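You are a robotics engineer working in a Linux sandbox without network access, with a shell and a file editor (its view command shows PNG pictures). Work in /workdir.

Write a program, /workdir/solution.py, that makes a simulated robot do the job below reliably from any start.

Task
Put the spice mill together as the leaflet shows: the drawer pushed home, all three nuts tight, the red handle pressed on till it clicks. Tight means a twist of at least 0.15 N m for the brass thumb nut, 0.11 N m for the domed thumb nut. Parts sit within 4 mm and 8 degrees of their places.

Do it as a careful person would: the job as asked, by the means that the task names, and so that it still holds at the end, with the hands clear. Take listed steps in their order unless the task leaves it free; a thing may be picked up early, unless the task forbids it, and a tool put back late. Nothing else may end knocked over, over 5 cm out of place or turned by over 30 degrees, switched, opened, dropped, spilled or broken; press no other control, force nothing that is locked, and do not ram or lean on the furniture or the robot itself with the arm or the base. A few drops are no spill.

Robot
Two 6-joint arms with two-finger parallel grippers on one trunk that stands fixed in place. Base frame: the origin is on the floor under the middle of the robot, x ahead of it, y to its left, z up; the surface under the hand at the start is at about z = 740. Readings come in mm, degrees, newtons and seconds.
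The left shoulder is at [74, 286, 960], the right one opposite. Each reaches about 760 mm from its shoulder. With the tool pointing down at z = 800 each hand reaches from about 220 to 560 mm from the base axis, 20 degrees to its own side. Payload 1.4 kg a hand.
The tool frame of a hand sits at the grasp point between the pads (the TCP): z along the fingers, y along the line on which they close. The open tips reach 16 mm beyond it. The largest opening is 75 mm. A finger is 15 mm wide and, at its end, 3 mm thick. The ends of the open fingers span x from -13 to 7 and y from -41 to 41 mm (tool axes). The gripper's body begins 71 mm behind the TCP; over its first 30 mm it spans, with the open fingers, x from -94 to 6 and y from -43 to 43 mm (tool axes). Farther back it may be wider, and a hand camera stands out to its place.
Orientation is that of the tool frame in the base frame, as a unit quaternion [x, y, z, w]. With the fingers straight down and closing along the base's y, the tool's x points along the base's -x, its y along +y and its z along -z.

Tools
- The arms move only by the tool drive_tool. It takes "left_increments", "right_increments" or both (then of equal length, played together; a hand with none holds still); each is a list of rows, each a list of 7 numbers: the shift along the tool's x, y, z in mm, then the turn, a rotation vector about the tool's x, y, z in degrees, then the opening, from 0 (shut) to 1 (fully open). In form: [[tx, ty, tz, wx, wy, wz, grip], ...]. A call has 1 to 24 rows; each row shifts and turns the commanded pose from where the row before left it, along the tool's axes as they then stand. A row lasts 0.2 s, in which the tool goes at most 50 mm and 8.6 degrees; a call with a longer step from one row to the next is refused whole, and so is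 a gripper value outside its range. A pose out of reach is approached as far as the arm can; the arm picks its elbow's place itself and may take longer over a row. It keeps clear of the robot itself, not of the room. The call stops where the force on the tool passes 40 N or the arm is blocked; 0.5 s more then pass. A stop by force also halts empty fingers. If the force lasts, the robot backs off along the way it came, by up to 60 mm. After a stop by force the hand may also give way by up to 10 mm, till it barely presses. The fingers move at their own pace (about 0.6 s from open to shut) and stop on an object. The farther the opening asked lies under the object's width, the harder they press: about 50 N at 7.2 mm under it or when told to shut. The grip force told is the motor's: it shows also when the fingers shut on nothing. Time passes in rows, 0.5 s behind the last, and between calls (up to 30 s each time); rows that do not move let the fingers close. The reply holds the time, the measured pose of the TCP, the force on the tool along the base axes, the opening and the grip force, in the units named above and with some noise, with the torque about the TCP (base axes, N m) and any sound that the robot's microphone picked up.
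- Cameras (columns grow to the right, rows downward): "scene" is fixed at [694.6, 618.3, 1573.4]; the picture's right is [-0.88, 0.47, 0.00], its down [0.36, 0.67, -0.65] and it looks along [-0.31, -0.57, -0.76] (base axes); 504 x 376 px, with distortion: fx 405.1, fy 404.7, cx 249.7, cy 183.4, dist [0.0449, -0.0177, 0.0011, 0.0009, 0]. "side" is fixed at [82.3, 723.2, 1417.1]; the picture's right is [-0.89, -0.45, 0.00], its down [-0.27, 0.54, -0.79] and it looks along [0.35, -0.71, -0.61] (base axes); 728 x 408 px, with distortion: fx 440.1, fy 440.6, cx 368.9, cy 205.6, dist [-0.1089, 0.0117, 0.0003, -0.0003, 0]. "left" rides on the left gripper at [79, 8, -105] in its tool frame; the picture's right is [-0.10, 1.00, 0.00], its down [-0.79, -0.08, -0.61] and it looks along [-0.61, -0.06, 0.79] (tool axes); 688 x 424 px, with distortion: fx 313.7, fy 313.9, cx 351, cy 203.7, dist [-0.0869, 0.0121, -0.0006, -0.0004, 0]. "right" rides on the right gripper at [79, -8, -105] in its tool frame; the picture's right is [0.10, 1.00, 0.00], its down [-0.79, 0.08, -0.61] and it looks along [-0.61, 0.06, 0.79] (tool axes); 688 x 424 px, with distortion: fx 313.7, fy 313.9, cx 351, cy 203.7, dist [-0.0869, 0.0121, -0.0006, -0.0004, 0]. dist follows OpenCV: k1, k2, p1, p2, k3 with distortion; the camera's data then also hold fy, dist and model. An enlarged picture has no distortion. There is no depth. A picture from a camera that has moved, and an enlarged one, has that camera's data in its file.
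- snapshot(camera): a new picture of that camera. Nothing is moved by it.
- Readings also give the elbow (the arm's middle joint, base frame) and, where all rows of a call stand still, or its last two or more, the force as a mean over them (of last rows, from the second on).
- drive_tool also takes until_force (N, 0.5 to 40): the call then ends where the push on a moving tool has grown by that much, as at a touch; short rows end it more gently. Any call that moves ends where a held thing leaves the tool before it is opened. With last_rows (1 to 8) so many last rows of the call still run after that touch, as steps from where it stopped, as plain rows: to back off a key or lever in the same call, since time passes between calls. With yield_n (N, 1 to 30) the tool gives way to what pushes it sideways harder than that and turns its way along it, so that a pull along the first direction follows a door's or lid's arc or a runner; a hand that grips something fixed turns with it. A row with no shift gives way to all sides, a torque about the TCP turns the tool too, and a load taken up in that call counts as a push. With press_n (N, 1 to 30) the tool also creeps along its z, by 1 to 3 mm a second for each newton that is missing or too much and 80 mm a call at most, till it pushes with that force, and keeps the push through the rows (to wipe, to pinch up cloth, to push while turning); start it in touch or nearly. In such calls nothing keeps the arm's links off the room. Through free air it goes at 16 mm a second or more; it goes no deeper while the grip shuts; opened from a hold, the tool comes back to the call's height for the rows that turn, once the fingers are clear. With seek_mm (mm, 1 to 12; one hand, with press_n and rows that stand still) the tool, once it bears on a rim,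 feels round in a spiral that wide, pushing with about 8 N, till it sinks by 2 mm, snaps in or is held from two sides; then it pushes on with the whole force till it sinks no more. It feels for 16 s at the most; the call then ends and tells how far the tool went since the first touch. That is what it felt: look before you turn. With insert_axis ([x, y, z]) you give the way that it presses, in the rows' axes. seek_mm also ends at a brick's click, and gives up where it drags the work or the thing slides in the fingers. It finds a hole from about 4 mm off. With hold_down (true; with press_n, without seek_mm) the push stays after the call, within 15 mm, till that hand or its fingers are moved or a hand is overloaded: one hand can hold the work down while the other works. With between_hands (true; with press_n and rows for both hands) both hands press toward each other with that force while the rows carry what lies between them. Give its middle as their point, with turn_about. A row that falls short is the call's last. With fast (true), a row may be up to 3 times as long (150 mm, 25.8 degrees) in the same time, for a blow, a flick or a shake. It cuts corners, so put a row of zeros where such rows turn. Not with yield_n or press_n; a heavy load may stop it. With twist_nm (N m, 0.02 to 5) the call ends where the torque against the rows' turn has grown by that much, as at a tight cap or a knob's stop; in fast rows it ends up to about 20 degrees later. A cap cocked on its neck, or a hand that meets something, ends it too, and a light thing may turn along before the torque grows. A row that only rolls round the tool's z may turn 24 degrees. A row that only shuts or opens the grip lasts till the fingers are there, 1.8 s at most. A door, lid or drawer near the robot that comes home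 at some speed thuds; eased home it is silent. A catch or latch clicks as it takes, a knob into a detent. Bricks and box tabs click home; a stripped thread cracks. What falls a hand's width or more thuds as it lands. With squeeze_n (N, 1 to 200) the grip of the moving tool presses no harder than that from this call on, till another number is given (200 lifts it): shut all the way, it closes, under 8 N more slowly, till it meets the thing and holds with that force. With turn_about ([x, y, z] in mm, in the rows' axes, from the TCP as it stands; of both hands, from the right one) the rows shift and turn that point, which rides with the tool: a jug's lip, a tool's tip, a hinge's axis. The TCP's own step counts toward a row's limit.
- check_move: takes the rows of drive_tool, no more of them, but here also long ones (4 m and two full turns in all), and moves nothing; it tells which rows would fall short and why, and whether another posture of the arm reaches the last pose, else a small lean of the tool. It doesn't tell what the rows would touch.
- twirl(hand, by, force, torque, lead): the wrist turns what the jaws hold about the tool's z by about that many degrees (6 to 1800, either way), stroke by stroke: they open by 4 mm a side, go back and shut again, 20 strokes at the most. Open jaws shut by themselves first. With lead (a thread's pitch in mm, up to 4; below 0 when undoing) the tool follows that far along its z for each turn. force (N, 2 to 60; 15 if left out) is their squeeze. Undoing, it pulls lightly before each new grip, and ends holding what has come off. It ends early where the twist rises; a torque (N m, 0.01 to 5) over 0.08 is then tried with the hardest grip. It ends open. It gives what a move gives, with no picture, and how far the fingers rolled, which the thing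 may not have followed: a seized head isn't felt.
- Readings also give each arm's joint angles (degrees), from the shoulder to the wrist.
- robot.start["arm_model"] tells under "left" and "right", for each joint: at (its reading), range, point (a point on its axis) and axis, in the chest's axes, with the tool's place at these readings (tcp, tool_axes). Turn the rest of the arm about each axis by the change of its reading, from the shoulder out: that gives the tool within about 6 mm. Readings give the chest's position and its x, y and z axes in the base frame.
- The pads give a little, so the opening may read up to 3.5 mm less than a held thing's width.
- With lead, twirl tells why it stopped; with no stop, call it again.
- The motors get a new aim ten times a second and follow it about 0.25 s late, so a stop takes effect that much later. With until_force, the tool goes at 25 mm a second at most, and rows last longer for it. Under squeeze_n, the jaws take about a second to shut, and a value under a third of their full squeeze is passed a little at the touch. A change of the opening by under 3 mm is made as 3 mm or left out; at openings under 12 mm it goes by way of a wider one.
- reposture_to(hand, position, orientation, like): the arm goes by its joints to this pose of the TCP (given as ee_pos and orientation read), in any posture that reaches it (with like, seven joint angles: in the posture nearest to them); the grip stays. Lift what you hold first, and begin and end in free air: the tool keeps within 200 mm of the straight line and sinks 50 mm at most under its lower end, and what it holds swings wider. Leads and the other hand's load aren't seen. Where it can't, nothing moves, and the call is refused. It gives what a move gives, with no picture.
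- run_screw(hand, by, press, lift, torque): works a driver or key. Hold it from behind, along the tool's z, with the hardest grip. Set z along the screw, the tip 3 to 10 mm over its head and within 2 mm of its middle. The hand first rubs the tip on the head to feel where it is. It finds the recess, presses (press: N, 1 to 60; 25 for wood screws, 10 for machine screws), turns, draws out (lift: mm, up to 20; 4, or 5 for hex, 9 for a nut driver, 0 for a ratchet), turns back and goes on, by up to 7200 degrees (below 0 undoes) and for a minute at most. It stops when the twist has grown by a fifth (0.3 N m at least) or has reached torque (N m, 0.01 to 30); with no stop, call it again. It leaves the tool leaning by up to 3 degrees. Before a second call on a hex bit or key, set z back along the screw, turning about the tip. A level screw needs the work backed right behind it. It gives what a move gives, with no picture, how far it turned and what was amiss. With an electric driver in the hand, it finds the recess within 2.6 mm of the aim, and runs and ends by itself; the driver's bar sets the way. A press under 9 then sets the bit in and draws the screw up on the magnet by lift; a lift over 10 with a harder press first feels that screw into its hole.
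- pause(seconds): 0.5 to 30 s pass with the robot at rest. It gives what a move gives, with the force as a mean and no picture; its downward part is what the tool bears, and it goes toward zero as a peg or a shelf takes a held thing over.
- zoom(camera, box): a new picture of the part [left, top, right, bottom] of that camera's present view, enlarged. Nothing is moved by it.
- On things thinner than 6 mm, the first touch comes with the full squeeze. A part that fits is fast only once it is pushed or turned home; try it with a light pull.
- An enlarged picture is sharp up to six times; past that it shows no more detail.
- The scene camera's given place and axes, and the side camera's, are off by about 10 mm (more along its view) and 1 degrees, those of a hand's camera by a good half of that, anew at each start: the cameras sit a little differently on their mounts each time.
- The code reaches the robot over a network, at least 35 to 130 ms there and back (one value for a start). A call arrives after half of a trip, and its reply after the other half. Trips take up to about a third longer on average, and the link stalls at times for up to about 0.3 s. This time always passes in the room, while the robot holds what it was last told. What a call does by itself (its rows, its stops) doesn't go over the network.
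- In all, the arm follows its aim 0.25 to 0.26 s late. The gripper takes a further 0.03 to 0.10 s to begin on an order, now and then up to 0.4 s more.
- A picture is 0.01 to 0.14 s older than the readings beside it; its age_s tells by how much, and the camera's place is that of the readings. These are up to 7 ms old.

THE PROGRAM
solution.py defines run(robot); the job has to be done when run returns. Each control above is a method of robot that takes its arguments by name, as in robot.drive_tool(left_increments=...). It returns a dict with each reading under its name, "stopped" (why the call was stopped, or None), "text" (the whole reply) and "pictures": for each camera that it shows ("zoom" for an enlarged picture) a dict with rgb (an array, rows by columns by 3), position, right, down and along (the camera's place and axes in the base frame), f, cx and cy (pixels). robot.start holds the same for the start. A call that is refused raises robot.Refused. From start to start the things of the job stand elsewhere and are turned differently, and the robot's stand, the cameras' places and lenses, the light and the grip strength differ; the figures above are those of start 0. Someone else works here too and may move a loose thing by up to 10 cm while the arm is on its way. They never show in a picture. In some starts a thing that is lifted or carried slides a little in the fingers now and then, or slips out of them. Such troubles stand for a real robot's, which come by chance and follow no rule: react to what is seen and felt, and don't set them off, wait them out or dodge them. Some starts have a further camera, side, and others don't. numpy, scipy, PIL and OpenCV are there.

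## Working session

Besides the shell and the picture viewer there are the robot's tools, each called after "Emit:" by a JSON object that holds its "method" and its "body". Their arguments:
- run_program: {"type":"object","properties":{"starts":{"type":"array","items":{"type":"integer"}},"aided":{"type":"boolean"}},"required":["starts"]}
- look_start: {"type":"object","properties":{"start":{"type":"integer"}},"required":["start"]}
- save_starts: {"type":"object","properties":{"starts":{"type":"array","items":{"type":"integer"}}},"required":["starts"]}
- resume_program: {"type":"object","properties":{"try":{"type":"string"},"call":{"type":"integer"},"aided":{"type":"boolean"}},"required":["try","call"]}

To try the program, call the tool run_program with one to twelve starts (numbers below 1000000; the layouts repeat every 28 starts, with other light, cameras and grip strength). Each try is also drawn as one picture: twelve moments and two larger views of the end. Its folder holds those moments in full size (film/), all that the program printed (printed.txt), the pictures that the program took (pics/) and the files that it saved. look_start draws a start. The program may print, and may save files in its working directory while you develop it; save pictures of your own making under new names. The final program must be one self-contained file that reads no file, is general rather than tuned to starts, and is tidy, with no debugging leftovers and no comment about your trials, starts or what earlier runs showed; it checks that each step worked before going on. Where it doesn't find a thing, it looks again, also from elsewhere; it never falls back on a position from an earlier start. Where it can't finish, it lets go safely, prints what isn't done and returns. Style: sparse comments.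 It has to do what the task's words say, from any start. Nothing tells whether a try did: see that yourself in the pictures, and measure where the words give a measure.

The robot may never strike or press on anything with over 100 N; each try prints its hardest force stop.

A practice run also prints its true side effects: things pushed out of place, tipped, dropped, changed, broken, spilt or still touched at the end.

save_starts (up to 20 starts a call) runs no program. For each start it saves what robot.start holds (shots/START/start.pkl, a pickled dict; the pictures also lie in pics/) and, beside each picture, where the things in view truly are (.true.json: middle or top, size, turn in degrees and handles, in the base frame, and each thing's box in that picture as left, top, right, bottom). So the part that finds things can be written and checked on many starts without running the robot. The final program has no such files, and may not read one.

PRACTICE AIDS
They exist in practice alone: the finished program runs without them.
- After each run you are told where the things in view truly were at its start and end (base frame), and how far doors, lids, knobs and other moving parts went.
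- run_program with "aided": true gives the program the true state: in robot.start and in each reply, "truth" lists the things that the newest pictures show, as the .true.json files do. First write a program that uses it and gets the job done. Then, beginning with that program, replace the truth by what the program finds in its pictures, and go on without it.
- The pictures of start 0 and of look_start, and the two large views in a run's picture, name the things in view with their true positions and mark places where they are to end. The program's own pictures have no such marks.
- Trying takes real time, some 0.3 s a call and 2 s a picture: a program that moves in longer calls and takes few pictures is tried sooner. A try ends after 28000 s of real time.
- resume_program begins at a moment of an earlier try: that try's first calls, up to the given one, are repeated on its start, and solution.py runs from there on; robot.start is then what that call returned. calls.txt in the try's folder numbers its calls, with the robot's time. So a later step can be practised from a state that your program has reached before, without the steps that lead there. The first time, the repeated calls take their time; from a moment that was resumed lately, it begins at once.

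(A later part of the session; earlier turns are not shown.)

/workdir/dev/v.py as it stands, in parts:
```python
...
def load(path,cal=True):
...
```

```bash
cd /workdir; cat src/h_job.py
```

```text
# ---------------------------------------------------------------- turning nuts

PROBE = 10.0
THREAD = 2200.0  # degrees that run a nut down


class Strokes:
    """A hand's way of turning a nut: its grip and the yaws between which it goes to and fro."""

    def __init__(self, bench, hand, point, grip, high, span):
        self.bench, self.hand, self.point, self.grip, self.high, self.span = bench, hand, point, grip, high, span
        self.opened = (grip.width + 11) / 75

    def tool(self, turned):
        return standing(apply(self.bench.body.pose, self.point), self.high - turned) @ self.grip.pose

    @property
    def turned(self):
        return wrap(self.high + 90 - heading(self.hand.pose[:3, 1]) - 150) + 150

    @property
    def lag(self):
        return (self.hand.kin.inverse(self.hand.reading) - self.hand.goal)[5]

    @property
    def torque(self):
        return self.hand.reply[self.hand.name + '_ft_torque'][2]

    def arc(self, start, end, step=8.2):
        return [self.hand.reach(self.tool(turned)) for turned in np.linspace(start, end, int(abs(end - start) / step) + 2)[1:]]

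    def take(self):
        if not self.hand.pinch(self.grip.width):
            raise Trouble('the fingers missed a nut')

    def probe(self):
        """Takes hold and turns a little. Tells the twist (N m) that holds the wrist back."""
        self.take()
        slack = self.lag
        self.hand.drive(self.arc(0, PROBE, 5) + self.arc(PROBE, PROBE))
        return (slack - self.lag) / SOFTNESS[5] / np.cos(np.radians(self.grip.lean))

    def release(self, then=()):
        path = self.arc(self.turned, self.turned) * 3 + list(then)
        self.hand.drive(path, grips=[self.opened] * len(path), fast=True)

    def back(self):
        self.release(self.arc(self.turned, 0, 19) + self.arc(0, 0) * 2)


class Fitter(Handler):
    """Does up the nuts and the handle."""

    def strokes(self, part, point, hands, leans, enough, bias):
        """The way of turning a nut that has most room. Each degree of lean counts as so many of stroke."""
        cloud, best = self.cloud(part, *(self.parts[name] for name in ('spindle', 'crank') if not any(point[:2]))), (-np.inf, None)
        yaws = range(-180, 400, 4)
        for grip, hand in itertools.product(part.grips[:len(LEANS + SIDEWAYS)], hands):
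            rooms = []
            for yaw in yaws if grip.lean in leans and enough + 3 - bias * abs(grip.lean) > best[0] else ():
                tool = standing(apply(self.body.pose, point), yaw) @ grip.pose
                room = min(hand.slack(tool), hand.slack(moved(tool, 25 * UP))) + 3
                room = min(room, self.gap(tool, cloud, grip.width - 2, grip.width + 11)) if room > 6 else 0
                rooms = (rooms + [room])[-enough // 4 - 1:] if room > 6 else []
                span = 4 * len(rooms) - 4
                if span > 24 and (merit := span + np.mean(rooms) / 8 - bias * abs(grip.lean)) > best[0]:
                    best = (merit, Strokes(self, hand, point, grip, yaw, span))
        if best[1] is None:
            raise Trouble('there is no room to turn the %s' % part.name)
        note('strokes', best[1].hand.name, best[1].grip.lean, best[1].high, best[1].span)
        return best[1]

    def straddle(self, strokes):
        """Brings the open fingers to both sides of a nut."""
        hand = strokes.hand
        hand.grip = strokes.opened
        self.travel(hand, moved(strokes.tool(0), 25 * UP))
        self.sight_mill(hand.look(apply(self.body.pose, [strokes.point]), 60))
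        hand.line(strokes.tool(0), 8)
        hand.settle(strokes.tool(0), 1.2, 1, 2.5)

    def tighten_brass(self, name):
        """Turns a brass nut, stroke by stroke, until the wrist feels that it is tight."""
        part = self.parts[name]
        seat = frame((*part.seat[:2, 3], 82.5))
        strokes = self.strokes(part, seat[:3, 3], self.hands, LEANS[:6], 220, 3)
        hand, turned = strokes.hand, 0.0
        self.use(hand)
        self.straddle(strokes)
        for count in itertools.count(1):
            twist = strokes.probe()
            note('stroke', count, turned, twist, strokes.torque)
            if twist > 0.2:
                break
            if twist < 0.07:
                hand.drive(strokes.arc(PROBE, strokes.span), twist_nm=0.17)
            turned += strokes.turned
            strokes.back()
            if turned > THREAD + 800 or count > 90:
                raise Trouble('the %s does not come tight' % name)
            if count % 4 == 0:
                self.sight_mill(hand.look(self.body.corners(self.body.pose)), 2.5)
                hand.line(strokes.tool(0))
        strokes.release()
        hand.rise(30)
        part.seat = seat
        if self.measure(part, seat, 7 * UP, hand) > 2.2:
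            raise Trouble('the %s has not gone down its thread' % name)

    def run_down_dome(self):
        """Runs the domed nut down. The hand bears on it, so that the spindle does not turn along."""
        part, seat = self.parts['domed nut'], shift(z=163.3)
        left = THREAD if part.seat[2, 3] > 168 else 360 * self.measure(part, seat, 7 * UP)
        if left == np.inf:
            raise Trouble('the domed nut does not show on the spindle')
        strokes = self.strokes(part, (0, 0, 165.5), self.hands, LEANS[:6], 220, 3)
        hand, part.seat = strokes.hand, shift(z=166)
        self.use(hand)
        self.straddle(strokes)
        for count in itertools.count(1):
            strokes.take()
            hand.press(10, part.middle)
            hand.drive(strokes.arc(0, np.clip(left, PROBE, strokes.span)))
            left -= max(strokes.turned, PROBE)
            note('stroke', count, left, strokes.torque)
            hand.press(0)
            if left < PROBE:
                break
            strokes.back()
            if count % 4 == 0:
                self.sight_mill(hand.look(self.body.corners(self.body.pose)), 2.5)
                hand.line(strokes.tool(0))
        strokes.release()
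        hand.rise(30)
        if self.measure(part, seat, 7 * UP, hand) > 2.2:
            raise Trouble('the domed nut has not gone down its thread')
        part.seat = seat

    def view_crank(self, hand=None):
        crank = self.parts['crank']
        points = apply(crank.pose, crank.cloud)
        self.sight_crank(hand.look(points, 50) if hand else self.views_of(points, 1, 200, crank, pad=60)[0])

    def hold_crank(self, hand, force):
        """Takes the crank by the end of its arm, brings it round to its place and bears down on it, so that it binds the spindle."""
        crank = self.parts['crank']
        ends = grips((85, 0, 3), 13.4, -20, 8, (180,), (34, 42, 50)) + grips((85, 0, 3), 13.4, -20, 8, (0,), (-50, -60))
        takes, puts = (self.options(crank, [pose], 25 * UP, grips=ends) for pose in (crank.pose, self.body.pose @ DROOPING))
        take = cheapest({key: option for key, option in takes.items() if option.hand is hand}, puts)[1]
        if take is None:
            raise Trouble('the end of the crank is out of reach')
        note('hold', take.grip.lean, take.cost)
        self.use(hand)
        hand.grip = 34 / 75
        self.travel(hand, moved(take.tool, 30 * UP))
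        self.view_crank(hand)
        hand.line(crank.pose @ take.grip.pose, 8)
        hand.settle(crank.pose @ take.grip.pose, 1.5, 1, 2.5)
        if not hand.pinch(take.grip.width):
            raise Trouble('the fingers missed the crank')
        hand.drive([hand.reach(blend(crank.pose, self.body.pose @ DROOPING, t) @ take.grip.pose) for t in np.linspace(0, 1, 8)])
        crank.pose, crank.seat = self.body.pose @ DROOPING, DROOPING
        hand.press(force, apply(crank.pose, (85, 0, 3)))
        note('held', hand.width, (hand.pose - crank.pose @ take.grip.pose)[:3, 3], hand.force)
        self.blocked = np.vstack([apply(hand.pose, surface_points(block(*box.T), 8)) for box in HOUSINGS] + [surface_points(gripper(13).at(hand.pose))])

    def tighten_dome(self):
        """The right hand binds the spindle with the crank while the left one turns the nut until the spindle slips."""
        part, (left, right) = self.parts['domed nut'], self.hands
        self.view_crank()
        self.hold_crank(right, 22)
        strokes = self.strokes(part, (0, 0, 164.8), [left], (42, 50, 60), 60, 0.01)
        self.straddle(strokes)
        firm = 0
        for _ in range(16):
            strokes.take()
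            free = strokes.torque
            left.drive(strokes.arc(0, strokes.span) + strokes.arc(strokes.span, strokes.span) * 3)
            firm += strokes.torque > 0.1
            note('stroke', free, strokes.torque, left.reply['left_ft_torque'], left.force)
            strokes.back()
            TELL(self, left)
            if firm == 3:
                break
        left.rise(25)
        self.blocked = NOTHING
        self.park(left)
        right.press(0)
        self.let_go(right, 34, 30)
        if firm < 3:
            raise Trouble('the domed nut does not come tight')

    def press_handle(self):
        """Presses the handle down its pin until it clicks, and lifts the crank level again."""
        handle, crank = self.parts['handle'], self.parts['crank']
        option = min(self.options(handle, [handle.pose], 30 * UP).values(), key=score, default=None)
        if option is None:
            raise Trouble('the handle is out of reach')
        hand, grip = option.hand, option.grip
        self.use(hand)
        hand.grip = (grip.width + 12) / 75
        self.travel(hand, moved(option.tool, 30 * UP))
        self.view_crank(hand)
        tool = spun(handle.pose, option.pose) @ grip.pose
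        hand.line(tool, 8)
        hand.settle(tool, 1.2, 1, 2.5)
        if not hand.pinch(grip.width):
            raise Trouble('the fingers missed the handle')
        hand.heard = ''
        for force in range(9, 37, 3):
            hand.press(force, handle.middle)
            note('press', grip.lean, force, (hand.pose - tool)[:3, 3], hand.force)
            if clicked := 'snap' in hand.heard or 'click' in hand.heard:
                break
        hand.press(0)
        if clicked:
            crank.seat, handle.seat = CRANK, CRANK @ HANDLE
            self.set_mill(self.body.pose)
            hand.line(moved(spun(handle.pose, option.pose) @ grip.pose, 2 * UP), 4)
        self.let_go(hand, grip.width + 12, 35)
        if not clicked:
            raise Trouble('the handle does not click')


# ---------------------------------------------------------------- the job

class Assembler(Fitter):
    """Follows the leaflet."""

    def sweep(self, place):
        """Points that the drawer and the mill pass over on their way to a place, and those needed round it."""
        def patch(pose, x, y):
            return apply(pose, [(a, b, 20) for a in np.linspace(*x, 24) for b in np.linspace(-y, y, 24)])

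        start = self.body.pose
        return np.vstack([patch(start, (-215 if self.parts['drawer'].seat is None else -80, -60), 58), patch(place, (-110, 103), 102),
                          *(patch(blend(start, place, t), (-80, 68), 68) for t in np.linspace(0, 1, 6))])

    def in_the_way(self, parts, sweep):
        way = cKDTree(sweep[:, :2])
        return [part for part in parts if way.query(apply(part.pose, part.cloud)[:, :2])[0].min() < 10]

    def strays(self):
        return [part for part in self.placed() if part.spin and part.seat is None and all(
            norm((home - part.pose)[:2, 3]) > 8 for home in self.homes(part))]

    def choose_place(self):
        """A place between the boards where the hands can work on the mill from straight above."""
        start, best, yaw = self.body.pose, (np.inf, self.body.pose), heading(self.body.pose[:3, 0])
        left, right = (hand.kin.base[:2] for hand in self.hands)
        hemmed = [part for part in self.strays() if norm(part.middle - start[:3, 3]) < 190 and self.ease(part) > 4]
        for x, y in itertools.product(range(-130, 61, 10), range(-70, 71, 10)):
            pose = standing(self.centre + (x, y, 0), yaw - np.clip(yaw, -22, 22))
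            corners = apply(pose, list(itertools.product((-72, 80), (-80, 80), (0,))))
            if (self.floor(corners) == TABLE).all() and corners[:, 0].min() > self.centre[0] - 200:
                at = pose[:2, 3]
                cost = 4 * max(norm(at - right) - 375, 0) + max(norm(at - left) - 470, 0) + 0.3 * norm(at - start[:2, 3])
                if cost < best[0]:
                    cost += 120 * len(self.in_the_way(hemmed, self.sweep(pose)))
                    best = min(best, (cost, pose), key=score)
        return best[1]

    def make_room(self):
        """Chooses a place for the mill and moves aside the parts that lie in its way or in the drawer's."""
        place = self.choose_place()
        self.reserved = self.sweep(place)
        for _ in range(10):
            ease = {part: self.ease(part) for part in self.in_the_way(self.strays(), self.reserved)}
            note('place', place[:3, 3], self.body.pose[:3, 3], 'in the way', {p.name: round(e, 1) for p, e in ease.items()})
            if min(ease.values(), default=np.inf) == np.inf:
                break
            self.fetch(min(ease, key=ease.get), None)
        return place

    def slide_drawer(self):
        """Slides the drawer in as far as the fingers on its wall allow."""
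        drawer = self.parts['drawer']
        self.find(drawer)
        self.make_room()
        goal = self.fetch(drawer, self.options(drawer, [self.body.pose @ shift(-38, 0, 2) @ DRAWER], self.body.pose[:3, 0] * -85))
        hand, like = goal.hand, goal.tool
        self.travel(hand, self.aim_at(hand, DRAWER, like, (-124, 0, 6)))
        for _ in range(3):
            for first in (True, False):
                hand.settle(self.line_up(hand, DRAWER, like, (-116, 0, 5), first))
            for x, z in ((-84, 4.5), (-38, 3), (-38, -1.5)):
                hand.line(self.aim_at(hand, DRAWER, like, (x, 0, z)), 6)
                note('slid', self.off_seat(hand, DRAWER))
                if self.off_seat(hand, DRAWER)[0] < x - 9:
                    hand.line(self.aim_at(hand, DRAWER, like, (-124, 0, 5)), 8)
                    break
            else:
                self.keep(hand)
                drawer.seat = shift(self.off_seat(hand, DRAWER)[0]) @ DRAWER
                self.let_go(hand, hand.width + 8, 60)
                self.set_mill(self.body.pose)
                return
        raise Trouble('the drawer jams')

    def sight_drawer(self, hand=None):
        """Looks how far the drawer stands out, and returns that."""
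        drawer = self.parts['drawer']
        out = self.measure(drawer, DRAWER, np.array([-45.0, 0, 0]), hand)
        if out == np.inf:
            drawer.seat = None
            self.lose(drawer, drawer.middle)
            raise Trouble('the drawer does not show in the mill')
        drawer.seat = shift(-out) @ DRAWER
        self.set_mill(self.body.pose)
        return out

    def push_drawer(self):
        """Pushes the drawer home by its knob, with shut fingers, unless it is there already."""
        drawer = self.parts['drawer']
        knob = Part('knob', [lathe([(0, 0), (1, 0), (0, 0.1)], sides=3)], BRASS, 0, grips((0, 0, 0), 0, -99, 6, (90, 270)), spin=False)
        out = self.sight_drawer()
        for beyond in (12, 18, 24):
            if out < 2:
                return
            drawer.pose = self.body.pose @ DRAWER
            option = min(self.options(knob, [self.body.pose @ shift(-108, 0, 24)], self.body.pose[:3, 0] * -out).values(), key=score, default=None)
            self.set_mill(self.body.pose)
            if option is None:
                raise Trouble('the drawer\'s knob is out of reach')
            hand, option.hand.grip = option.hand, 0
            self.use(hand)
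            self.travel(hand, moved(option.tool, self.body.pose[:3, 0] * -out))
            for x in (2, 12 + beyond, -3):
                hand.line(moved(option.tool, self.body.pose[:3, 0] * x), 5)
            drawer.seat = DRAWER
            hand.rise(70)
            hand.fingers(75)
            out = self.sight_drawer(hand)
        if out >= 2:
            raise Trouble('the drawer stands out')

    def fit_drawer(self):
        if self.parts['drawer'].seat is None:
            self.slide_drawer()
        self.push_drawer()

    def draw_mill(self):
        """Draws the mill over the table to where the hands reach its top."""
        for _ in range(4):
            place, start = self.make_room(), self.body.pose
            if norm((place - start)[:3, 3]) < 15 and angle(place[:3, 0], start[:3, 0]) < 8:
                break
            self.set_mill(place)
            puts = self.options(self.body, [place])
            self.set_mill(start)
            take = cheapest(self.options(self.body, [start]), puts)[1]
            if take is None:
                raise Trouble('no grip can move the mill')
            if self.pick(self.body, take, 0):
                hand = take.hand
                try:
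                    hand.line(place @ inv(hand.load), 10)
                finally:
                    self.set_mill(level(hand.pose @ hand.load, TABLE))
                self.let_go(hand, hand.width + 10, 70)
                self.sight_mill(hand.look(self.body.corners(self.body.pose)))
                if norm((place - self.body.pose)[:3, 3]) < 30 and angle(place[:3, 0], self.body.pose[:3, 0]) < 12:
                    break
        self.reserved = NOTHING

    def stack(self, name, seats, entry, stages=(0,)):
        """Lowers a part onto one of its seats. It meets the mill at the entry height, and again above each stage."""
        part, hand = self.parts[name], None
        if part.seat is None:
            self.find(part)
            goals = self.options(part, [self.body.pose @ shift(z=stages[-1]) @ seat for seat in seats], (entry + 14 - stages[-1]) * UP)
            goal = self.fetch(part, goals, max(HOVER, entry + 8) if norm((part.pose - self.body.pose @ seats[0])[:2, 3]) < 6 else HOVER)
            hand, seat = goal.hand, min(seats, key=lambda seat: norm(rotvec(inv(self.body.pose @ seat) @ goal.pose)))
            self.travel(hand, self.aim_at(hand, seat, goal.tool, (entry + 14) * UP))
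            for _ in range(3):
                self.approach(hand, seat, goal.tool, entry)
                if all(self.sink(hand, seat, goal.tool, height) for height in (entry - 7, *stages) if height >= stages[-1]):
                    break
                hand.line(self.aim_at(hand, seat, goal.tool, (entry + 10) * UP), 6)
            else:
                raise Trouble('the %s does not go down' % name)
            self.keep(hand)
            part.pose, part.seat = self.body.pose @ seat, seat
            self.let_go(hand, hand.width + 10, 30)
        off = self.measure(part, part.seat, entry * UP, hand)
        if off > 3:
            pose, part.seat = part.pose, None
            if off == np.inf:
                self.lose(part, pose[:3, 3])
            else:
                part.pose = moved(pose, off * UP)
            raise Trouble('the %s is not on its seat' % name)

    def put_on_handle(self):
        self.view_crank()
        self.stack('handle', [self.parts['crank'].seat @ HANDLE @ shift(z=3.6)], 15, (1,))

    def finish(self):
        self.fit_drawer()
        for hand in self.hands:
            self.park(hand)

    def steps(self):
        washers = list(zip(('first washer', 'second washer'), STUDS))
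        nuts = list(zip(('first brass nut', 'second brass nut'), STUDS))
        return [('find the parts', self.survey),
                ('put the drawer in', self.fit_drawer),
                ('draw the mill within reach', self.draw_mill),
                ('put the ring burr in', self.stack, 'ring burr', [shift(z=60)], 16),
                ('put the spindle in', self.stack, 'spindle', [shift(z=52)], 35, (12, 0)),
                ('put the hopper on', self.stack, 'hopper', [shift(z=76) @ turn(z=yaw) for yaw in (-45, 135)], 65, (30, 17, 0)),
                *(('put the %s on' % name, self.stack, name, [stud @ shift(z=79.5)], 20.7, (5,)) for name, stud in washers),
                *(step for name, stud in nuts for step in (('put the %s on' % name, self.stack, name, [stud @ shift(z=89)], 11.2),
                                                           ('tighten the ' + name, self.tighten_brass, name))),
                ('put the spacer on', self.stack, 'spacer', [shift(z=126)], 49.6, (25, 0)),
                ('put the wheel on', self.stack, 'wheel', [shift(z=138)], 37.6, (15, 0)),
                ('put the crank on', self.stack, 'crank', [CRANK], 28.6, (10, 0)),
                ('put the domed nut on', self.stack, 'domed nut', [shift(z=169)], 6.6),
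                ('run the domed nut down', self.run_down_dome),
                ('tighten the domed nut', self.tighten_dome),
                ('put the handle on', self.put_on_handle),
                ('press the handle home', self.press_handle),
                ('check the drawer and clear the hands', self.finish)]

    def attempt(self, step, arguments, tries):
        """Does a step, recovering from troubles on the way. Tells whether it is done."""
        for count in range(tries):
            try:
                if count:
                    self.recover()
                step(*arguments)
                return True
            except self.troubles as trouble:
                print('Trouble:', trouble)
                note('TROUBLE', repr(trouble), WHERE())
        return False

    def work(self, first=0):
        steps = self.steps()
        for number, (name, step, *arguments) in list(enumerate(steps))[first:]:
            note('===== step', number, name)
            if not self.attempt(step, arguments, 7):
                self.attempt(self.recover, (), 2)
                for hand in self.hands:
                    self.attempt(self.park, (hand,), 1)
                print('Not done:', '; '.join(step[0] for step in steps[number:]))
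                return
            dump(self, number)
        print('The mill is put together.')


def run(robot):
    Assembler(robot).work()
```

```bash
cd /workdir; cat dev/rec.py dev/dbg.py dev/full.py dev/t8.py dev/ed.py; cat show.sh; ls dev
```

```text
# development only: records the robot's replies for offline replay
import pickle as _pk, time as _time, builtins as _bi
class Recorder:
    def __init__(s, robot):
        s._r=robot; s.Refused=robot.Refused; s.start=robot.start; s.calls=0; s.truth=robot.start.get('truth'); s.now=0
        s._f=open('calls.pkl','wb'); s._put('start',{},robot.start)
    def _put(s,name,k,r):
        r=dict(r)
        r['pictures']={c:{a:b for a,b in p.items() if a!='rgb'} for c,p in r.get('pictures',{}).items()}
        _pk.dump((name,k,r),s._f); s._f.flush()
    def __getattr__(s,name):
        def f(**k):
            try: r=getattr(s._r,name)(**k)
            except s.Refused as e:
                s._put(name,k,{'refused':str(e)}); raise
            s.calls+=1; s._put(name,k,r); s.truth=r.get('truth',s.truth); s.now=r.get('time',s.now)
            odd=[l for l in r.get('text','').split('\n') if l and not l.startswith(('time:','left_','right_','chest','left joints','right joints'))]
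            if odd and name not in('zoom','snapshot'): note('>>',name,' | '.join(odd)[:400])
            return r
        return f
_LOG=[None,None]
def note(*a):
    if _LOG[0] is None: _LOG[0]=open('out.txt','w')
    r=_LOG[1]
    _bi.print('[%d %.0fs]'%(r.calls,r.now) if r is not None else '',*[np.round(x,2) if isinstance(x,(np.ndarray,float,np.floating)) else x for x in a],file=_LOG[0],flush=True)
np.set_printoptions(suppress=True,linewidth=170,precision=2)
def truth(robot,name):
    return [t for t in robot.start['truth'] if name in t['name']]
import os as _os, traceback as _tb, sys as _sys
_N=[0]
def DEBUG(view,items,text):
    im=view.rgb.copy()
    for n,(shape,T) in enumerate(items):
        try: e=Edges(view,shape,T,[s.at(t) for m,(s,t) in enumerate(items) if m!=n],spacing=7,most=1000)
        except Exception: continue
        for u in e.uv: cv2.circle(im,tuple(int(v) for v in np.round(u*16)),14,[(0,255,0),(255,0,255),(0,255,255)][n%3],-1,cv2.LINE_AA,4)
    c=_LOG[1].calls if _LOG[1] else 0
    cv2.putText(im,'%d %s'%(c,text),(3,18),0,.7,(255,255,0),2,cv2.LINE_AA)
    _N[0]+=1;cv2.imwrite('d%04d_%03d.jpg'%(c,_N[0]),im[...,::-1])
def WHERE():
    return ' < '.join('%s:%d'%(f.name,f.lineno) for f in _tb.extract_tb(_sys.exc_info()[2])[::-1][:6])
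def TELL(B,hand):
    if not _LOG[1] or not _LOG[1].truth: return
    p=B.parts['domed nut'];hand.look(p.corners(p.pose),90)
    T={t['name'][:6]:t for t in _LOG[1].truth}
    if 'domed ' in T and 'burr s' in T: note('rel',wrap(T['domed ']['yaw']-T['burr s']['yaw']),'spindle',T['burr s']['yaw'],[(t['yaw'],t['tilt']) for n,t in T.items() if n in ('iron c','wooden')])
def dump(B,tag):
    S={'hands':[{k:(v.name if k=='part' and v else v._replace(hand=None,grip=tuple(v.grip))[:] if k=='taken' and v else v) for k,v in vars(h).items() if k not in('robot','reply','kin','lens')} for h in B.hands],
       'parts':{n:{k:v for k,v in vars(p).items() if k in('pose','seat','last')} for n,p in B.parts.items()},'boards':B.boards,'more':{k:getattr(B,k) for k in('reserved','clutter','tours','blocked')},'calls':_LOG[1].calls}
    _pk.dump(S,open('state_%s.pkl'%tag,'wb'));note('=== state',tag,'cpu %.0f'%_time.process_time())
def restore(B,path):
    S=_pk.load(open(path,'rb'))
    for h,v in zip(B.hands,S['hands']):
        vars(h).update(v);h.part=h.part and B.parts[h.part];h.taken=h.taken and Option(h.taken[0],h,Grip(*h.taken[2]),*h.taken[3:])
    for n,v in S['parts'].items(): vars(B.parts[n]).update(v)
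    if S['boards']: B.set_boards(*S['boards'])
    vars(B).update(S['more']);_LOG[1].calls=S['calls']
def resumed(robot,run,tag):
    class S: start=_pk.load(open('/workdir/runs/%s/start.pkl'%run,'rb'));Refused=robot.Refused
    B=Assembler(S)
    for h in B.hands: h.robot,h.reply=robot,robot.start
    restore(B,f'/workdir/runs/{run}/state_{tag}.pkl');return B
def run(robot):
    _pk.dump(dict(robot.start),open('start.pkl','wb'))
    robot=_LOG[1]=Recorder(robot)
    try: Assembler(robot).work()
    except Exception: note(_tb.format_exc());print('CRASH')
# survey code path on recorded pictures
from v import *
exec(source()+open('rec.py').read()+open('aid.py').read()+open('dbg.py').read())
def note(*a): print(*[np.round(x,2) if isinstance(x,(np.ndarray,float,np.floating)) else x for x in a])
def DEBUG(*a): pass
def dump(*a): pass
import dry
C=load_calls('/workdir/runs/008_start4');P=[(n,a,r) for n,a,r in C if n in('snapshot','zoom')]
R=dry.Ideal(with_rgb(C[0][2]))
snaps=iter([r for n,a,r in P if n=='snapshot']);zooms={c:[r for n,a,r in P if n=='zoom' and a['camera']==c] for c in('left','right')}
R.snapshot=lambda camera:with_rgb(next(snaps));R.zoom=lambda camera,box:with_rgb(zooms[camera][0])
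B=Assembler(R);t=time.time();B.survey();print(time.time()-t,R.t)
def sub(path, pairs):
    path='/workdir/src/'+path
    s=open(path).read()
    for a,b in pairs:
        assert s.count(a)==1,(path,a,s.count(a))
        s=s.replace(a,b)
    open(path,'w').write(s)
def swap(path, start, end, new):
    path='/workdir/src/'+path
    s=open(path).read()
    assert s.count(start)==1,(start,s.count(start))
    a=s.index(start);b=s.index(end,a+1) if end else len(s)
    open(path,'w').write(s[:a]+new+s[b:])
#!/bin/sh
# show.sh run [pattern to leave out]
grep -v -E "${2:-NOTHING}" /workdir/runs/$1/out.txt | sed 's/trim.*//; s/stopped in row/STOP/; s/(\(right\|left\) hand).*measured one//' | cut -c1-190
acc.py
acc2.py
aid.py
aims.pkl
ba.py
base.py
dbg.py
dry.py
e1.py
e2.py
e3.py
e4.py
e5.py
e6.py
ed.py
f1.py
fit1.py
fit2.py
fric.py
full.py
gauge.pkl
kin.py
m_big.py
m_finger.py
m_round.py
meas.py
off.py
p1.py
prep.py
r1.py
r2.py
rec.py
replay.py
sfm.py
stiff.py
sv.py
t1.py
t2.py
t3.py
t4.py
t5.py
t6.py
t7.py
t8.py
t_.py
v.py
y1.py
y2.py
y3.py
y4.py
y5.py
y6.py
y7.py
z1.py
z2.py
z3.py
z4.py
z5.py
z6.py
```

```bash
cd /workdir; for s in 1 2; do echo == $s; grep -n -E 'step 1[6789]|step 20|stroke|rel |held|hold|TROUBLE|crank' runs/028_start$s/out.txt | sed -n '/step 17/,$p' | head -60 | cut -c1-200; done
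```

```text
== 1
339:[651 1509s] ===== step 17 tighten the domed nut
341:[653 1516s] crank 0.75 -105.42 [ -0.22   0.08 147.12] droop 1.62 2
342:[653 1516s] hold 34 1.44
344:[655 1519s] crank 0.75 -105.59 [ -0.1    0.11 147.34] droop 2.56 2
345:[660 1531s] held 13.2 [ -3.04   0.15 -10.12] [ 2.1  1.2 15.1]
346:[660 1531s] strokes left 50 -32 60
348:[666 1548s] stroke 0.01 0.02 [-0.06, 0.1, 0.02] [-0.8  0.7 -0.5]
349:[668 1550s] rel 134.0 spindle 150.0 [(-89.0, 0), (-90.0, 8)]
350:[670 1555s] stroke -0.01 0.0 [-0.03, 0.23, 0.0] [-0.1  1.3  0.9]
351:[672 1558s] rel 135.0 spindle 89.0 [(-89.0, 0), (-90.0, 8)]
352:[674 1563s] stroke -0.05 0.01 [0.05, 0.2, 0.01] [-0.1  1.  -0.9]
353:[676 1565s] rel 134.0 spindle 30.0 [(-89.0, 0), (-90.0, 8)]
354:[678 1570s] stroke -0.01 0.01 [-0.03, 0.2, 0.01] [-0.9 -0.2  0.3]
355:[680 1573s] rel 134.0 spindle -30.0 [(-89.0, 0), (-90.0, 8)]
356:[682 1578s] stroke -0.03 0.0 [0.03, 0.2, 0.0] [-1.1 -0.7  1.3]
357:[684 1580s] rel 135.0 spindle -91.0 [(-89.0, 0), (-90.0, 8)]
358:[686 1585s] stroke 0.0 -0.01 [0.0, 0.16, -0.01] [-1.7  0.4  0.9]
359:[688 1588s] rel 134.0 spindle -150.0 [(-89.0, 0), (-90.0, 8)]
360:[690 1592s] stroke -0.03 -0.02 [0.02, 0.27, -0.02] [0.3 0.2 0.1]
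361:[692 1595s] rel 134.0 spindle 150.0 [(-89.0, 0), (-90.0, 8)]
362:[694 1600s] stroke -0.01 0.01 [-0.06, 0.28, 0.01] [-2.9  2.8 -1.8]
363:[696 1603s] rel 134.0 spindle 90.0 [(-89.0, 0), (-90.0, 8)]
364:[698 1608s] stroke -0.03 -0.01 [0.02, 0.22, -0.01] [-0.8 -0.3  0.7]
365:[700 1610s] rel 134.0 spindle 30.0 [(-89.0, 0), (-90.0, 8)]
366:[702 1615s] stroke -0.05 0.03 [-0.01, 0.28, 0.03] [-0.1 -0.1 -0.5]
367:[704 1618s] rel 134.0 spindle -30.0 [(-89.0, 0), (-90.0, 8)]
368:[706 1623s] stroke 0.04 0.03 [0.03, 0.2, 0.03] [-0.6 -0.3 -0.2]
369:[708 1626s] rel 134.0 spindle -90.0 [(-89.0, 0), (-90.0, 8)]
370:[710 1630s] stroke -0.02 -0.04 [-0.02, 0.19, -0.04] [-0.5 -0.2 -0.4]
371:[712 1633s] rel 134.0 spindle -150.0 [(-89.0, 0), (-90.0, 8)]
372:[714 1638s] stroke -0.04 0.02 [-0.03, 0.23, 0.02] [-0.3  0.6  0.2]
373:[716 1640s] rel 134.0 spindle 150.0 [(-89.0, 0), (-90.0, 8)]
374:[718 1645s] stroke -0.02 0.02 [0.01, 0.2, 0.02] [-1.  -0.2  0.5]
375:[720 1648s] rel 134.0 spindle 90.0 [(-89.0, 0), (-90.0, 8)]
376:[722 1653s] stroke -0.01 0.0 [0.01, 0.2, 0.0] [-0.1  0.3  0.1]
377:[724 1655s] rel 134.0 spindle 30.0 [(-89.0, 0), (-90.0, 8)]
378:[726 1660s] stroke 0.0 -0.01 [-0.09, 0.16, -0.01] [-1.2 -0.1 -0.6]
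379:[728 1663s] rel 134.0 spindle -30.0 [(-89.0, 0), (-90.0, 8)]
380:[734 1678s] TROUBLE Trouble('the domed nut does not come tight') tighten_dome:1825 < attempt:2065
382:[739 1686s] crank 0.75 -89.42 [ -0.04  -0.19 147.63] droop 3.62 2
383:[739 1686s] hold 34 1.68
385:[741 1691s] crank 0.77 -89.59 [  0.16  -0.28 147.52] droop 3.85 2
386:[746 1704s] held 13.2 [ -3.35   2.   -10.2 ] [ 2.4  0.4 14.6]
387:[746 1704s] strokes left 50 -36 60
389:[752 1720s] stroke 0.0 0.0 [0.01, 0.1, 0.0] [-0.1 -0.6 -0.4]
390:[754 1722s] rel 134.0 spindle -91.0 [(-89.0, 0), (-91.0, 7)]
391:[756 1727s] stroke -0.03 -0.02 [-0.02, 0.13, -0.02] [-0.7  0.2  0.5]
392:[758 1730s] rel 134.0 spindle -150.0 [(-89.0, 0), (-90.0, 8)]
393:[760 1735s] stroke -0.02 0.0 [0.03, 0.16, 0.0] [-0.6  0.7  0.7]
394:[762 1737s] rel 135.0 spindle 149.0 [(-89.0, 0), (-90.0, 8)]
395:[764 1742s] stroke 0.04 0.03 [-0.02, 0.16, 0.03] [-0.9  0.4  0. ]
396:[766 1745s] rel 135.0 spindle 89.0 [(-89.0, 0), (-90.0, 8)]
397:[768 1750s] stroke -0.01 -0.01 [0.02, 0.17, -0.01] [-1.1  1.  -0.5]
398:[770 1752s] rel 134.0 spindle 30.0 [(-89.0, 0), (-90.0, 8)]
399:[772 1757s] stroke 0.03 0.0 [0.04, 0.13, 0.0] [-2.1 -0.1  0. ]
400:[774 1760s] rel 134.0 spindle -30.0 [(-89.0, 0), (-90.0, 8)]
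401:[776 1765s] stroke -0.03 0.03 [0.0, 0.17, 0.03] [-1.2  0.7  0.2]
402:[778 1767s] rel 135.0 spindle -91.0 [(-89.0, 0), (-90.0, 8)]
403:[780 1772s] stroke 0.0 -0.02 [0.04, 0.13, -0.02] [-1.6  0.5  0.5]
404:[782 1775s] rel 134.0 spindle -150.0 [(-89.0, 0), (-90.0, 8)]
== 2
332:[643 1397s] ===== step 17 tighten the domed nut
334:[645 1402s] crank 0.72 -109.13 [  0.1   -0.13 147.21] droop 0.75 2
335:[645 1402s] hold 34 1.34
337:[647 1406s] crank 0.75 -109.56 [  0.05  -0.01 147.35] droop 2.17 2
338:[652 1418s] held 13.3 [-3.78 -1.75 -8.3 ] [ 1.2  2.2 14.8]
339:[652 1418s] strokes left 42 -68 60
341:[658 1433s] stroke -0.03 0.08 [0.16, 0.1, 0.08] [-0.7 -0.1 -0.7]
342:[660 1435s] rel -90.0 spindle 145.0 [(-92.0, 0), (-93.0, 7)]
343:[662 1440s] stroke 0.02 0.03 [0.25, 0.1, 0.03] [-0.4 -0.7  0.1]
344:[664 1442s] rel -89.0 spindle 96.0 [(-92.0, 0), (-93.0, 8)]
345:[666 1447s] stroke -0.07 0.04 [0.19, 0.13, 0.04] [-1.  -0.1  0.4]
346:[668 1450s] rel -90.0 spindle 37.0 [(-92.0, 0), (-93.0, 8)]
347:[670 1454s] stroke -0.07 0.0 [0.21, 0.11, 0.0] [-0.2 -0.7 -0.4]
348:[672 1457s] rel -90.0 spindle -26.0 [(-92.0, 0), (-93.0, 8)]
349:[674 1462s] stroke -0.04 0.04 [0.23, 0.14, 0.04] [-1.5 -0.7  0.3]
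350:[676 1464s] rel -89.0 spindle -86.0 [(-92.0, 0), (-93.0, 8)]
351:[678 1469s] stroke -0.09 0.03 [0.22, 0.16, 0.03] [-0.1 -0.1  0.3]
352:[680 1471s] rel -90.0 spindle -143.0 [(-92.0, 0), (-93.0, 8)]
353:[682 1476s] stroke -0.02 0.06 [0.21, 0.11, 0.06] [-1.3 -0.8 -0.1]
354:[684 1478s] rel -90.0 spindle 155.0 [(-92.0, 0), (-93.0, 8)]
355:[686 1483s] stroke -0.05 0.01 [0.19, 0.06, 0.01] [-1.1 -1.2  0.3]
356:[688 1486s] rel -90.0 spindle 97.0 [(-92.0, 0), (-93.0, 8)]
357:[690 1490s] stroke -0.02 0.06 [0.2, 0.13, 0.06] [-1.4 -0.2 -0.2]
358:[692 1493s] rel -89.0 spindle 36.0 [(-92.0, 0), (-93.0, 8)]
359:[694 1498s] stroke -0.02 0.03 [0.25, 0.13, 0.03] [-0.1 -1.4  0. ]
360:[696 1500s] rel -90.0 spindle -24.0 [(-92.0, 0), (-93.0, 8)]
361:[698 1505s] stroke -0.09 0.03 [0.16, 0.09, 0.03] [-0.6 -0.8  0.2]
362:[700 1507s] rel -89.0 spindle -84.0 [(-92.0, 0), (-93.0, 8)]
363:[702 1512s] stroke -0.06 0.01 [0.11, 0.13, 0.01] [-0.8 -0.8  0. ]
364:[704 1515s] rel -90.0 spindle -146.0 [(-92.0, 0), (-93.0, 8)]
365:[706 1519s] stroke -0.04 -0.01 [0.23, 0.08, -0.01] [-1.  -0.3  0. ]
366:[708 1522s] rel -89.0 spindle 153.0 [(-92.0, 0), (-93.0, 8)]
367:[710 1526s] stroke -0.08 0.03 [0.22, 0.16, 0.03] [-0.2 -1.5 -1.1]
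368:[712 1529s] rel -90.0 spindle 96.0 [(-92.0, 0), (-93.0, 8)]
369:[714 1534s] stroke -0.01 0.04 [0.05, 0.14, 0.04] [-1.4  0.   0.3]
370:[716 1536s] rel -90.0 spindle 37.0 [(-92.0, 0), (-93.0, 8)]
371:[718 1541s] stroke -0.04 0.08 [0.21, 0.09, 0.08] [-0.8 -0.7  0.4]
372:[720 1544s] rel -89.0 spindle -27.0 [(-92.0, 0), (-93.0, 8)]
373:[726 1557s] TROUBLE Trouble('the domed nut does not come tight') tighten_dome:1825 < attempt:2065
375:[731 1566s] crank 0.76 -89.7 [  0.11  -0.6  147.57] droop 3.68 2
376:[731 1566s] hold 34 1.52
378:[733 1570s] crank 0.77 -89.97 [  0.15  -0.68 147.56] droop 4.17 2
379:[738 1583s] held 13.3 [-4.68 -1.36 -8.36] [ 2.2  1.2 13.6]
380:[738 1583s] strokes left 42 -68 60
382:[744 1598s] stroke -0.01 0.01 [-0.03, 0.06, 0.01] [-0.4 -0.4 -0.5]
383:[746 1600s] rel -89.0 spindle -88.0 [(-92.0, 0), (-94.0, 7)]
384:[748 1605s] stroke -0.05 0.03 [0.22, 0.09, 0.03] [-0.9 -0.9 -0.2]
385:[750 1608s] rel -89.0 spindle -144.0 [(-92.0, 0), (-93.0, 7)]
386:[752 1612s] stroke -0.01 -0.01 [0.18, 0.14, -0.01] [-1.1 -0.7 -0.5]
387:[754 1615s] rel -89.0 spindle 154.0 [(-92.0, 0), (-93.0, 7)]
388:[756 1620s] stroke -0.08 0.02 [0.2, 0.11, 0.02] [-0.8 -1.4 -0.3]
389:[758 1622s] rel -89.0 spindle 96.0 [(-92.0, 0), (-93.0, 7)]
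390:[760 1627s] stroke -0.01 0.0 [0.24, 0.09, 0.0] [-0.7 -1.   0.2]
391:[762 1629s] rel -89.0 spindle 37.0 [(-92.0, 0), (-93.0, 7)]
392:[764 1634s] stroke -0.03 0.04 [0.14, 0.09, 0.04] [-1.1 -0.5  0. ]
393:[766 1636s] rel -89.0 spindle -24.0 [(-92.0, 0), (-93.0, 7)]
394:[768 1641s] stroke -0.05 0.01 [0.19, 0.15, 0.01] [ 0.2  0.  -0.3]
395:[770 1644s] rel -90.0 spindle -83.0 [(-92.0, 0), (-93.0, 7)]
396:[772 1648s] stroke -0.04 0.08 [0.15, 0.12, 0.08] [-0.1  0.4  0.4]
397:[774 1651s] rel -89.0 spindle -145.0 [(-92.0, 0), (-93.0, 7)]
```

```bash
cd /workdir; for s in 1 2; do echo == $s; grep -E 'step |stroke' runs/028_start$s/out.txt | sed -n '/step 9/,/step 17/p' | cut -c1-120; done; ls runs/028_start1 | head -30; cat runs/028_start1/printed.txt
```

```text
== 1
[298 656s] ===== step 9 tighten the first brass nut
[298 656s] strokes right 18 140 220
[305 678s] stroke 1 0.0 -0.1 0.02
[310 693s] stroke 2 219.93 -0.0 0.02
[315 708s] stroke 3 440.09 0.03 0.0
[320 723s] stroke 4 660.2 0.02 0.0
[327 739s] stroke 5 880.28 -0.05 0.03
[332 754s] stroke 6 1100.45 -0.0 0.0
[337 768s] stroke 7 1320.18 -0.01 -0.01
[342 782s] stroke 8 1539.96 -0.0 0.02
[349 798s] stroke 9 1760.04 0.03 0.01
[354 812s] stroke 10 1979.95 0.05 -0.02
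[359 827s] stroke 11 2196.7 0.28 0.24
[362 830s] ===== step 10 put the second brass nut on
[391 893s] ===== step 11 tighten the second brass nut
[391 893s] strokes right 0 64 172
[397 907s] stroke 1 0.0 -0.01 0.1
[401 919s] stroke 2 171.82 0.06 0.03
[405 931s] stroke 3 343.57 0.03 0.0
[409 943s] stroke 4 515.23 0.03 0.05
[415 957s] stroke 5 687.14 0.05 0.03
[419 969s] stroke 6 858.63 0.04 0.02
[423 980s] stroke 7 1030.54 0.08 0.04
[426 986s] stroke 8 1040.05 -0.01 0.03
[432 999s] stroke 9 1211.71 0.09 0.03
[435 1005s] stroke 10 1221.38 0.07 0.06
[439 1016s] stroke 11 1392.87 0.06 0.05
[443 1028s] stroke 12 1564.78 0.06 0.04
[449 1042s] stroke 13 1736.52 0.02 0.01
[453 1054s] stroke 14 1908.26 0.05 0.01
[457 1065s] stroke 15 2079.99 0.03 0.02
[461 1075s] stroke 16 2176.42 0.3 0.16
[464 1078s] ===== step 12 put the spacer on
[486 1123s] ===== step 13 put the wheel on
[528 1212s] ===== step 14 put the crank on
[554 1265s] ===== step 15 put the domed nut on
[581 1321s] ===== step 16 run the domed nut down
[581 1321s] strokes right 0 128 220
[589 1343s] stroke 1 1980.41 0.06
[595 1360s] stroke 2 1760.82 0.01
[601 1378s] stroke 3 1541.23 0.09
[607 1395s] stroke 4 1321.56 0.03
[615 1414s] stroke 5 1101.98 0.03
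[621 1432s] stroke 6 882.4 0.03
[627 1450s] stroke 7 662.83 0.02
[633 1467s] stroke 8 443.09 0.03
[641 1486s] stroke 9 223.19 0.07
[647 1503s] stroke 10 3.63 0.08
[651 1509s] ===== step 17 tighten the domed nut
== 2
[274 576s] ===== step 9 tighten the first brass nut
[274 576s] strokes right 0 172 148
[282 600s] stroke 1 0.0 0.07 0.01
[286 610s] stroke 2 148.03 0.08 0.02
[289 615s] stroke 3 157.97 -0.02 0.04
[293 626s] stroke 4 306.13 0.02 0.07
[299 638s] stroke 5 454.29 0.03 0.04
[303 649s] stroke 6 602.33 0.09 0.02
[306 654s] stroke 7 612.38 0.01 0.01
[310 664s] stroke 8 760.67 0.06 0.0
[316 677s] stroke 9 908.84 0.07 0.04
[320 687s] stroke 10 1057.25 0.01 0.04
[324 698s] stroke 11 1205.65 0.05 0.0
[328 708s] stroke 12 1353.83 0.1 0.04
[333 715s] stroke 13 1363.88 0.02 -0.01
[337 725s] stroke 14 1512.06 0.08 -0.02
[340 730s] stroke 15 1522.01 0.1 0.0
[343 735s] stroke 16 1531.95 0.14 0.06
[348 742s] stroke 17 1541.78 0.01 0.05
[352 752s] stroke 18 1690.08 0.07 0.02
[355 757s] stroke 19 1700.24 -0.01 0.02
[359 768s] stroke 20 1848.54 -0.02 -0.02
[365 780s] stroke 21 1996.95 0.1 -0.01
[368 785s] stroke 22 2007.11 0.06 0.02
[372 795s] stroke 23 2155.3 0.02 0.02
[376 806s] stroke 24 2303.6 0.03 0.05
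[382 815s] stroke 25 2337.83 0.38 0.15
[385 818s] ===== step 10 put the second brass nut on
[404 854s] ===== step 11 tighten the second brass nut
[404 854s] strokes right 0 60 156
[410 866s] stroke 1 0.0 0.06 0.06
[414 878s] stroke 2 155.65 -0.02 0.02
[418 888s] stroke 3 311.3 0.05 0.02
[422 900s] stroke 4 467.12 0.02 0.0
[428 913s] stroke 5 622.94 0.04 0.01
[432 924s] stroke 6 778.43 0.04 0.02
[436 936s] stroke 7 934.01 0.03 -0.02
[440 946s] stroke 8 1089.67 0.11 -0.01
[445 953s] stroke 9 1099.17 0.06 0.02
[449 964s] stroke 10 1254.67 0.07 0.03
[453 975s] stroke 11 1410.0 0.01 0.02
[457 986s] stroke 12 1565.34 0.04 -0.01
[463 998s] stroke 13 1721.24 0.01 0.01
[467 1009s] stroke 14 1876.9 0.07 0.03
[470 1014s] stroke 15 1886.4 0.08 0.07
[473 1019s] stroke 16 1895.8 -0.05 0.0
[479 1032s] stroke 17 2051.46 0.11 0.04
[482 1036s] stroke 18 2061.06 0.04 0.06
[486 1046s] stroke 19 2180.21 0.32 0.23
[489 1049s] ===== step 12 put the spacer on
[510 1090s] ===== step 13 put the wheel on
[532 1134s] ===== step 14 put the crank on
[552 1170s] ===== step 15 put the domed nut on
[573 1213s] ===== step 16 run the domed nut down
[573 1213s] strokes right 0 148 220
[581 1234s] stroke 1 1980.34 0.03
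[587 1251s] stroke 2 1760.46 0.0
[593 1268s] stroke 3 1540.64 0.03
[599 1286s] stroke 4 1320.83 0.03
[607 1304s] stroke 5 1101.26 0.06
[613 1322s] stroke 6 881.6 0.01
[619 1339s] stroke 7 661.94 0.02
[625 1356s] stroke 8 442.53 0.06
[633 1375s] stroke 9 223.26 0.04
[639 1392s] stroke 10 3.85 0.12
[643 1397s] ===== step 17 tighten the domed nut
calls.pkl
calls.txt
d0048_001.jpg
d0063_002.jpg
d0078_003.jpg
d0093_004.jpg
d0101_005.jpg
d0103_006.jpg
d0115_007.jpg
d0115_008.jpg
d0115_009.jpg
d0115_010.jpg
d0115_011.jpg
d0115_012.jpg
d0115_013.jpg
d0122_014.jpg
d0136_015.jpg
d0144_016.jpg
d0149_017.jpg
d0153_018.jpg
d0159_019.jpg
d0162_020.jpg
d0170_021.jpg
d0175_022.jpg
d0179_023.jpg
d0183_024.jpg
d0191_025.jpg
d0193_026.jpg
d0202_027.jpg
d0207_028.jpg
Trouble: the wheel is not where it was
Trouble: the domed nut does not come tight
Trouble: the domed nut does not come tight
Trouble: the domed nut does not come tight
Trouble: the domed nut does not come tight
Trouble: the domed nut does not come tight
The mill is put together.
```

```bash
cd /workdir/dev; cat > q1.py <<'E'
import pickle,sys
def calls(run):
    f=open('/workdir/runs/%s/calls.pkl'%run,'rb');C=[]
    while True:
        try: C.append(pickle.load(f))
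        except EOFError: return C
if __name__=='__main__':
    C=calls(sys.argv[1]);lo,hi=int(sys.argv[2]),int(sys.argv[3]);names=sys.argv[4:]
    for k,(n,a,r) in enumerate(C):
        if lo<=k<=hi and n in('zoom','snapshot'):
            print(k,[(t['name'][:10],t['yaw'],t.get('tilt'),[round(v,1) for v in t.get('middle',t.get('top'))]) for t in r.get('truth',[]) if any(x in t['name'] for x in names)])
E
python3 q1.py 028_start1 565 672 domed "burr s"; python3 q1.py 028_start2 560 664 domed "burr s"; python3 -c "
from q1 import *
C=calls('028_start1');print([t for t in C[651][2]['truth'] if 'dome' in t['name']])"; ls ../runs | tail -20
```

```text
[{'name': 'domed thumb nut', 'centre': [427.0, -148.0, 915.0], 'size': [22.0, 22.0, 23.0], 'yaw': -26.0, 'tilt': 0, 'foot_top_z': [903.0, 927.0]}]
020_start1
021_start1
022_start1
023_start1
024_start1
025_start1
026_start1
027_start1
028_start0
028_start1
028_start10
028_start11
028_start2
028_start3
028_start4
028_start5
028_start6
028_start7
028_start8
028_start9Traceback (most recent call last):
  File "/workdir/dev/q1.py", line 11, in <module>
    print(k,[(t['name'][:10],t['yaw'],t.get('tilt'),[round(v,1) for v in t.get('middle',t.get('top'))]) for t in r.get('truth',[]) if any(x in t['name'] for x in names)])
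                                                                         ~~~~~^^^^^^^^^^^^^^^^^^^^^^^
TypeError: 'NoneType' object is not iterable
Traceback (most recent call last):
  File "/workdir/dev/q1.py", line 11, in <module>
    print(k,[(t['name'][:10],t['yaw'],t.get('tilt'),[round(v,1) for v in t.get('middle',t.get('top'))]) for t in r.get('truth',[]) if any(x in t['name'] for x in names)])
                                                                         ~~~~~^^^^^^^^^^^^^^^^^^^^^^^
TypeError: 'NoneType' object is not iterable
```

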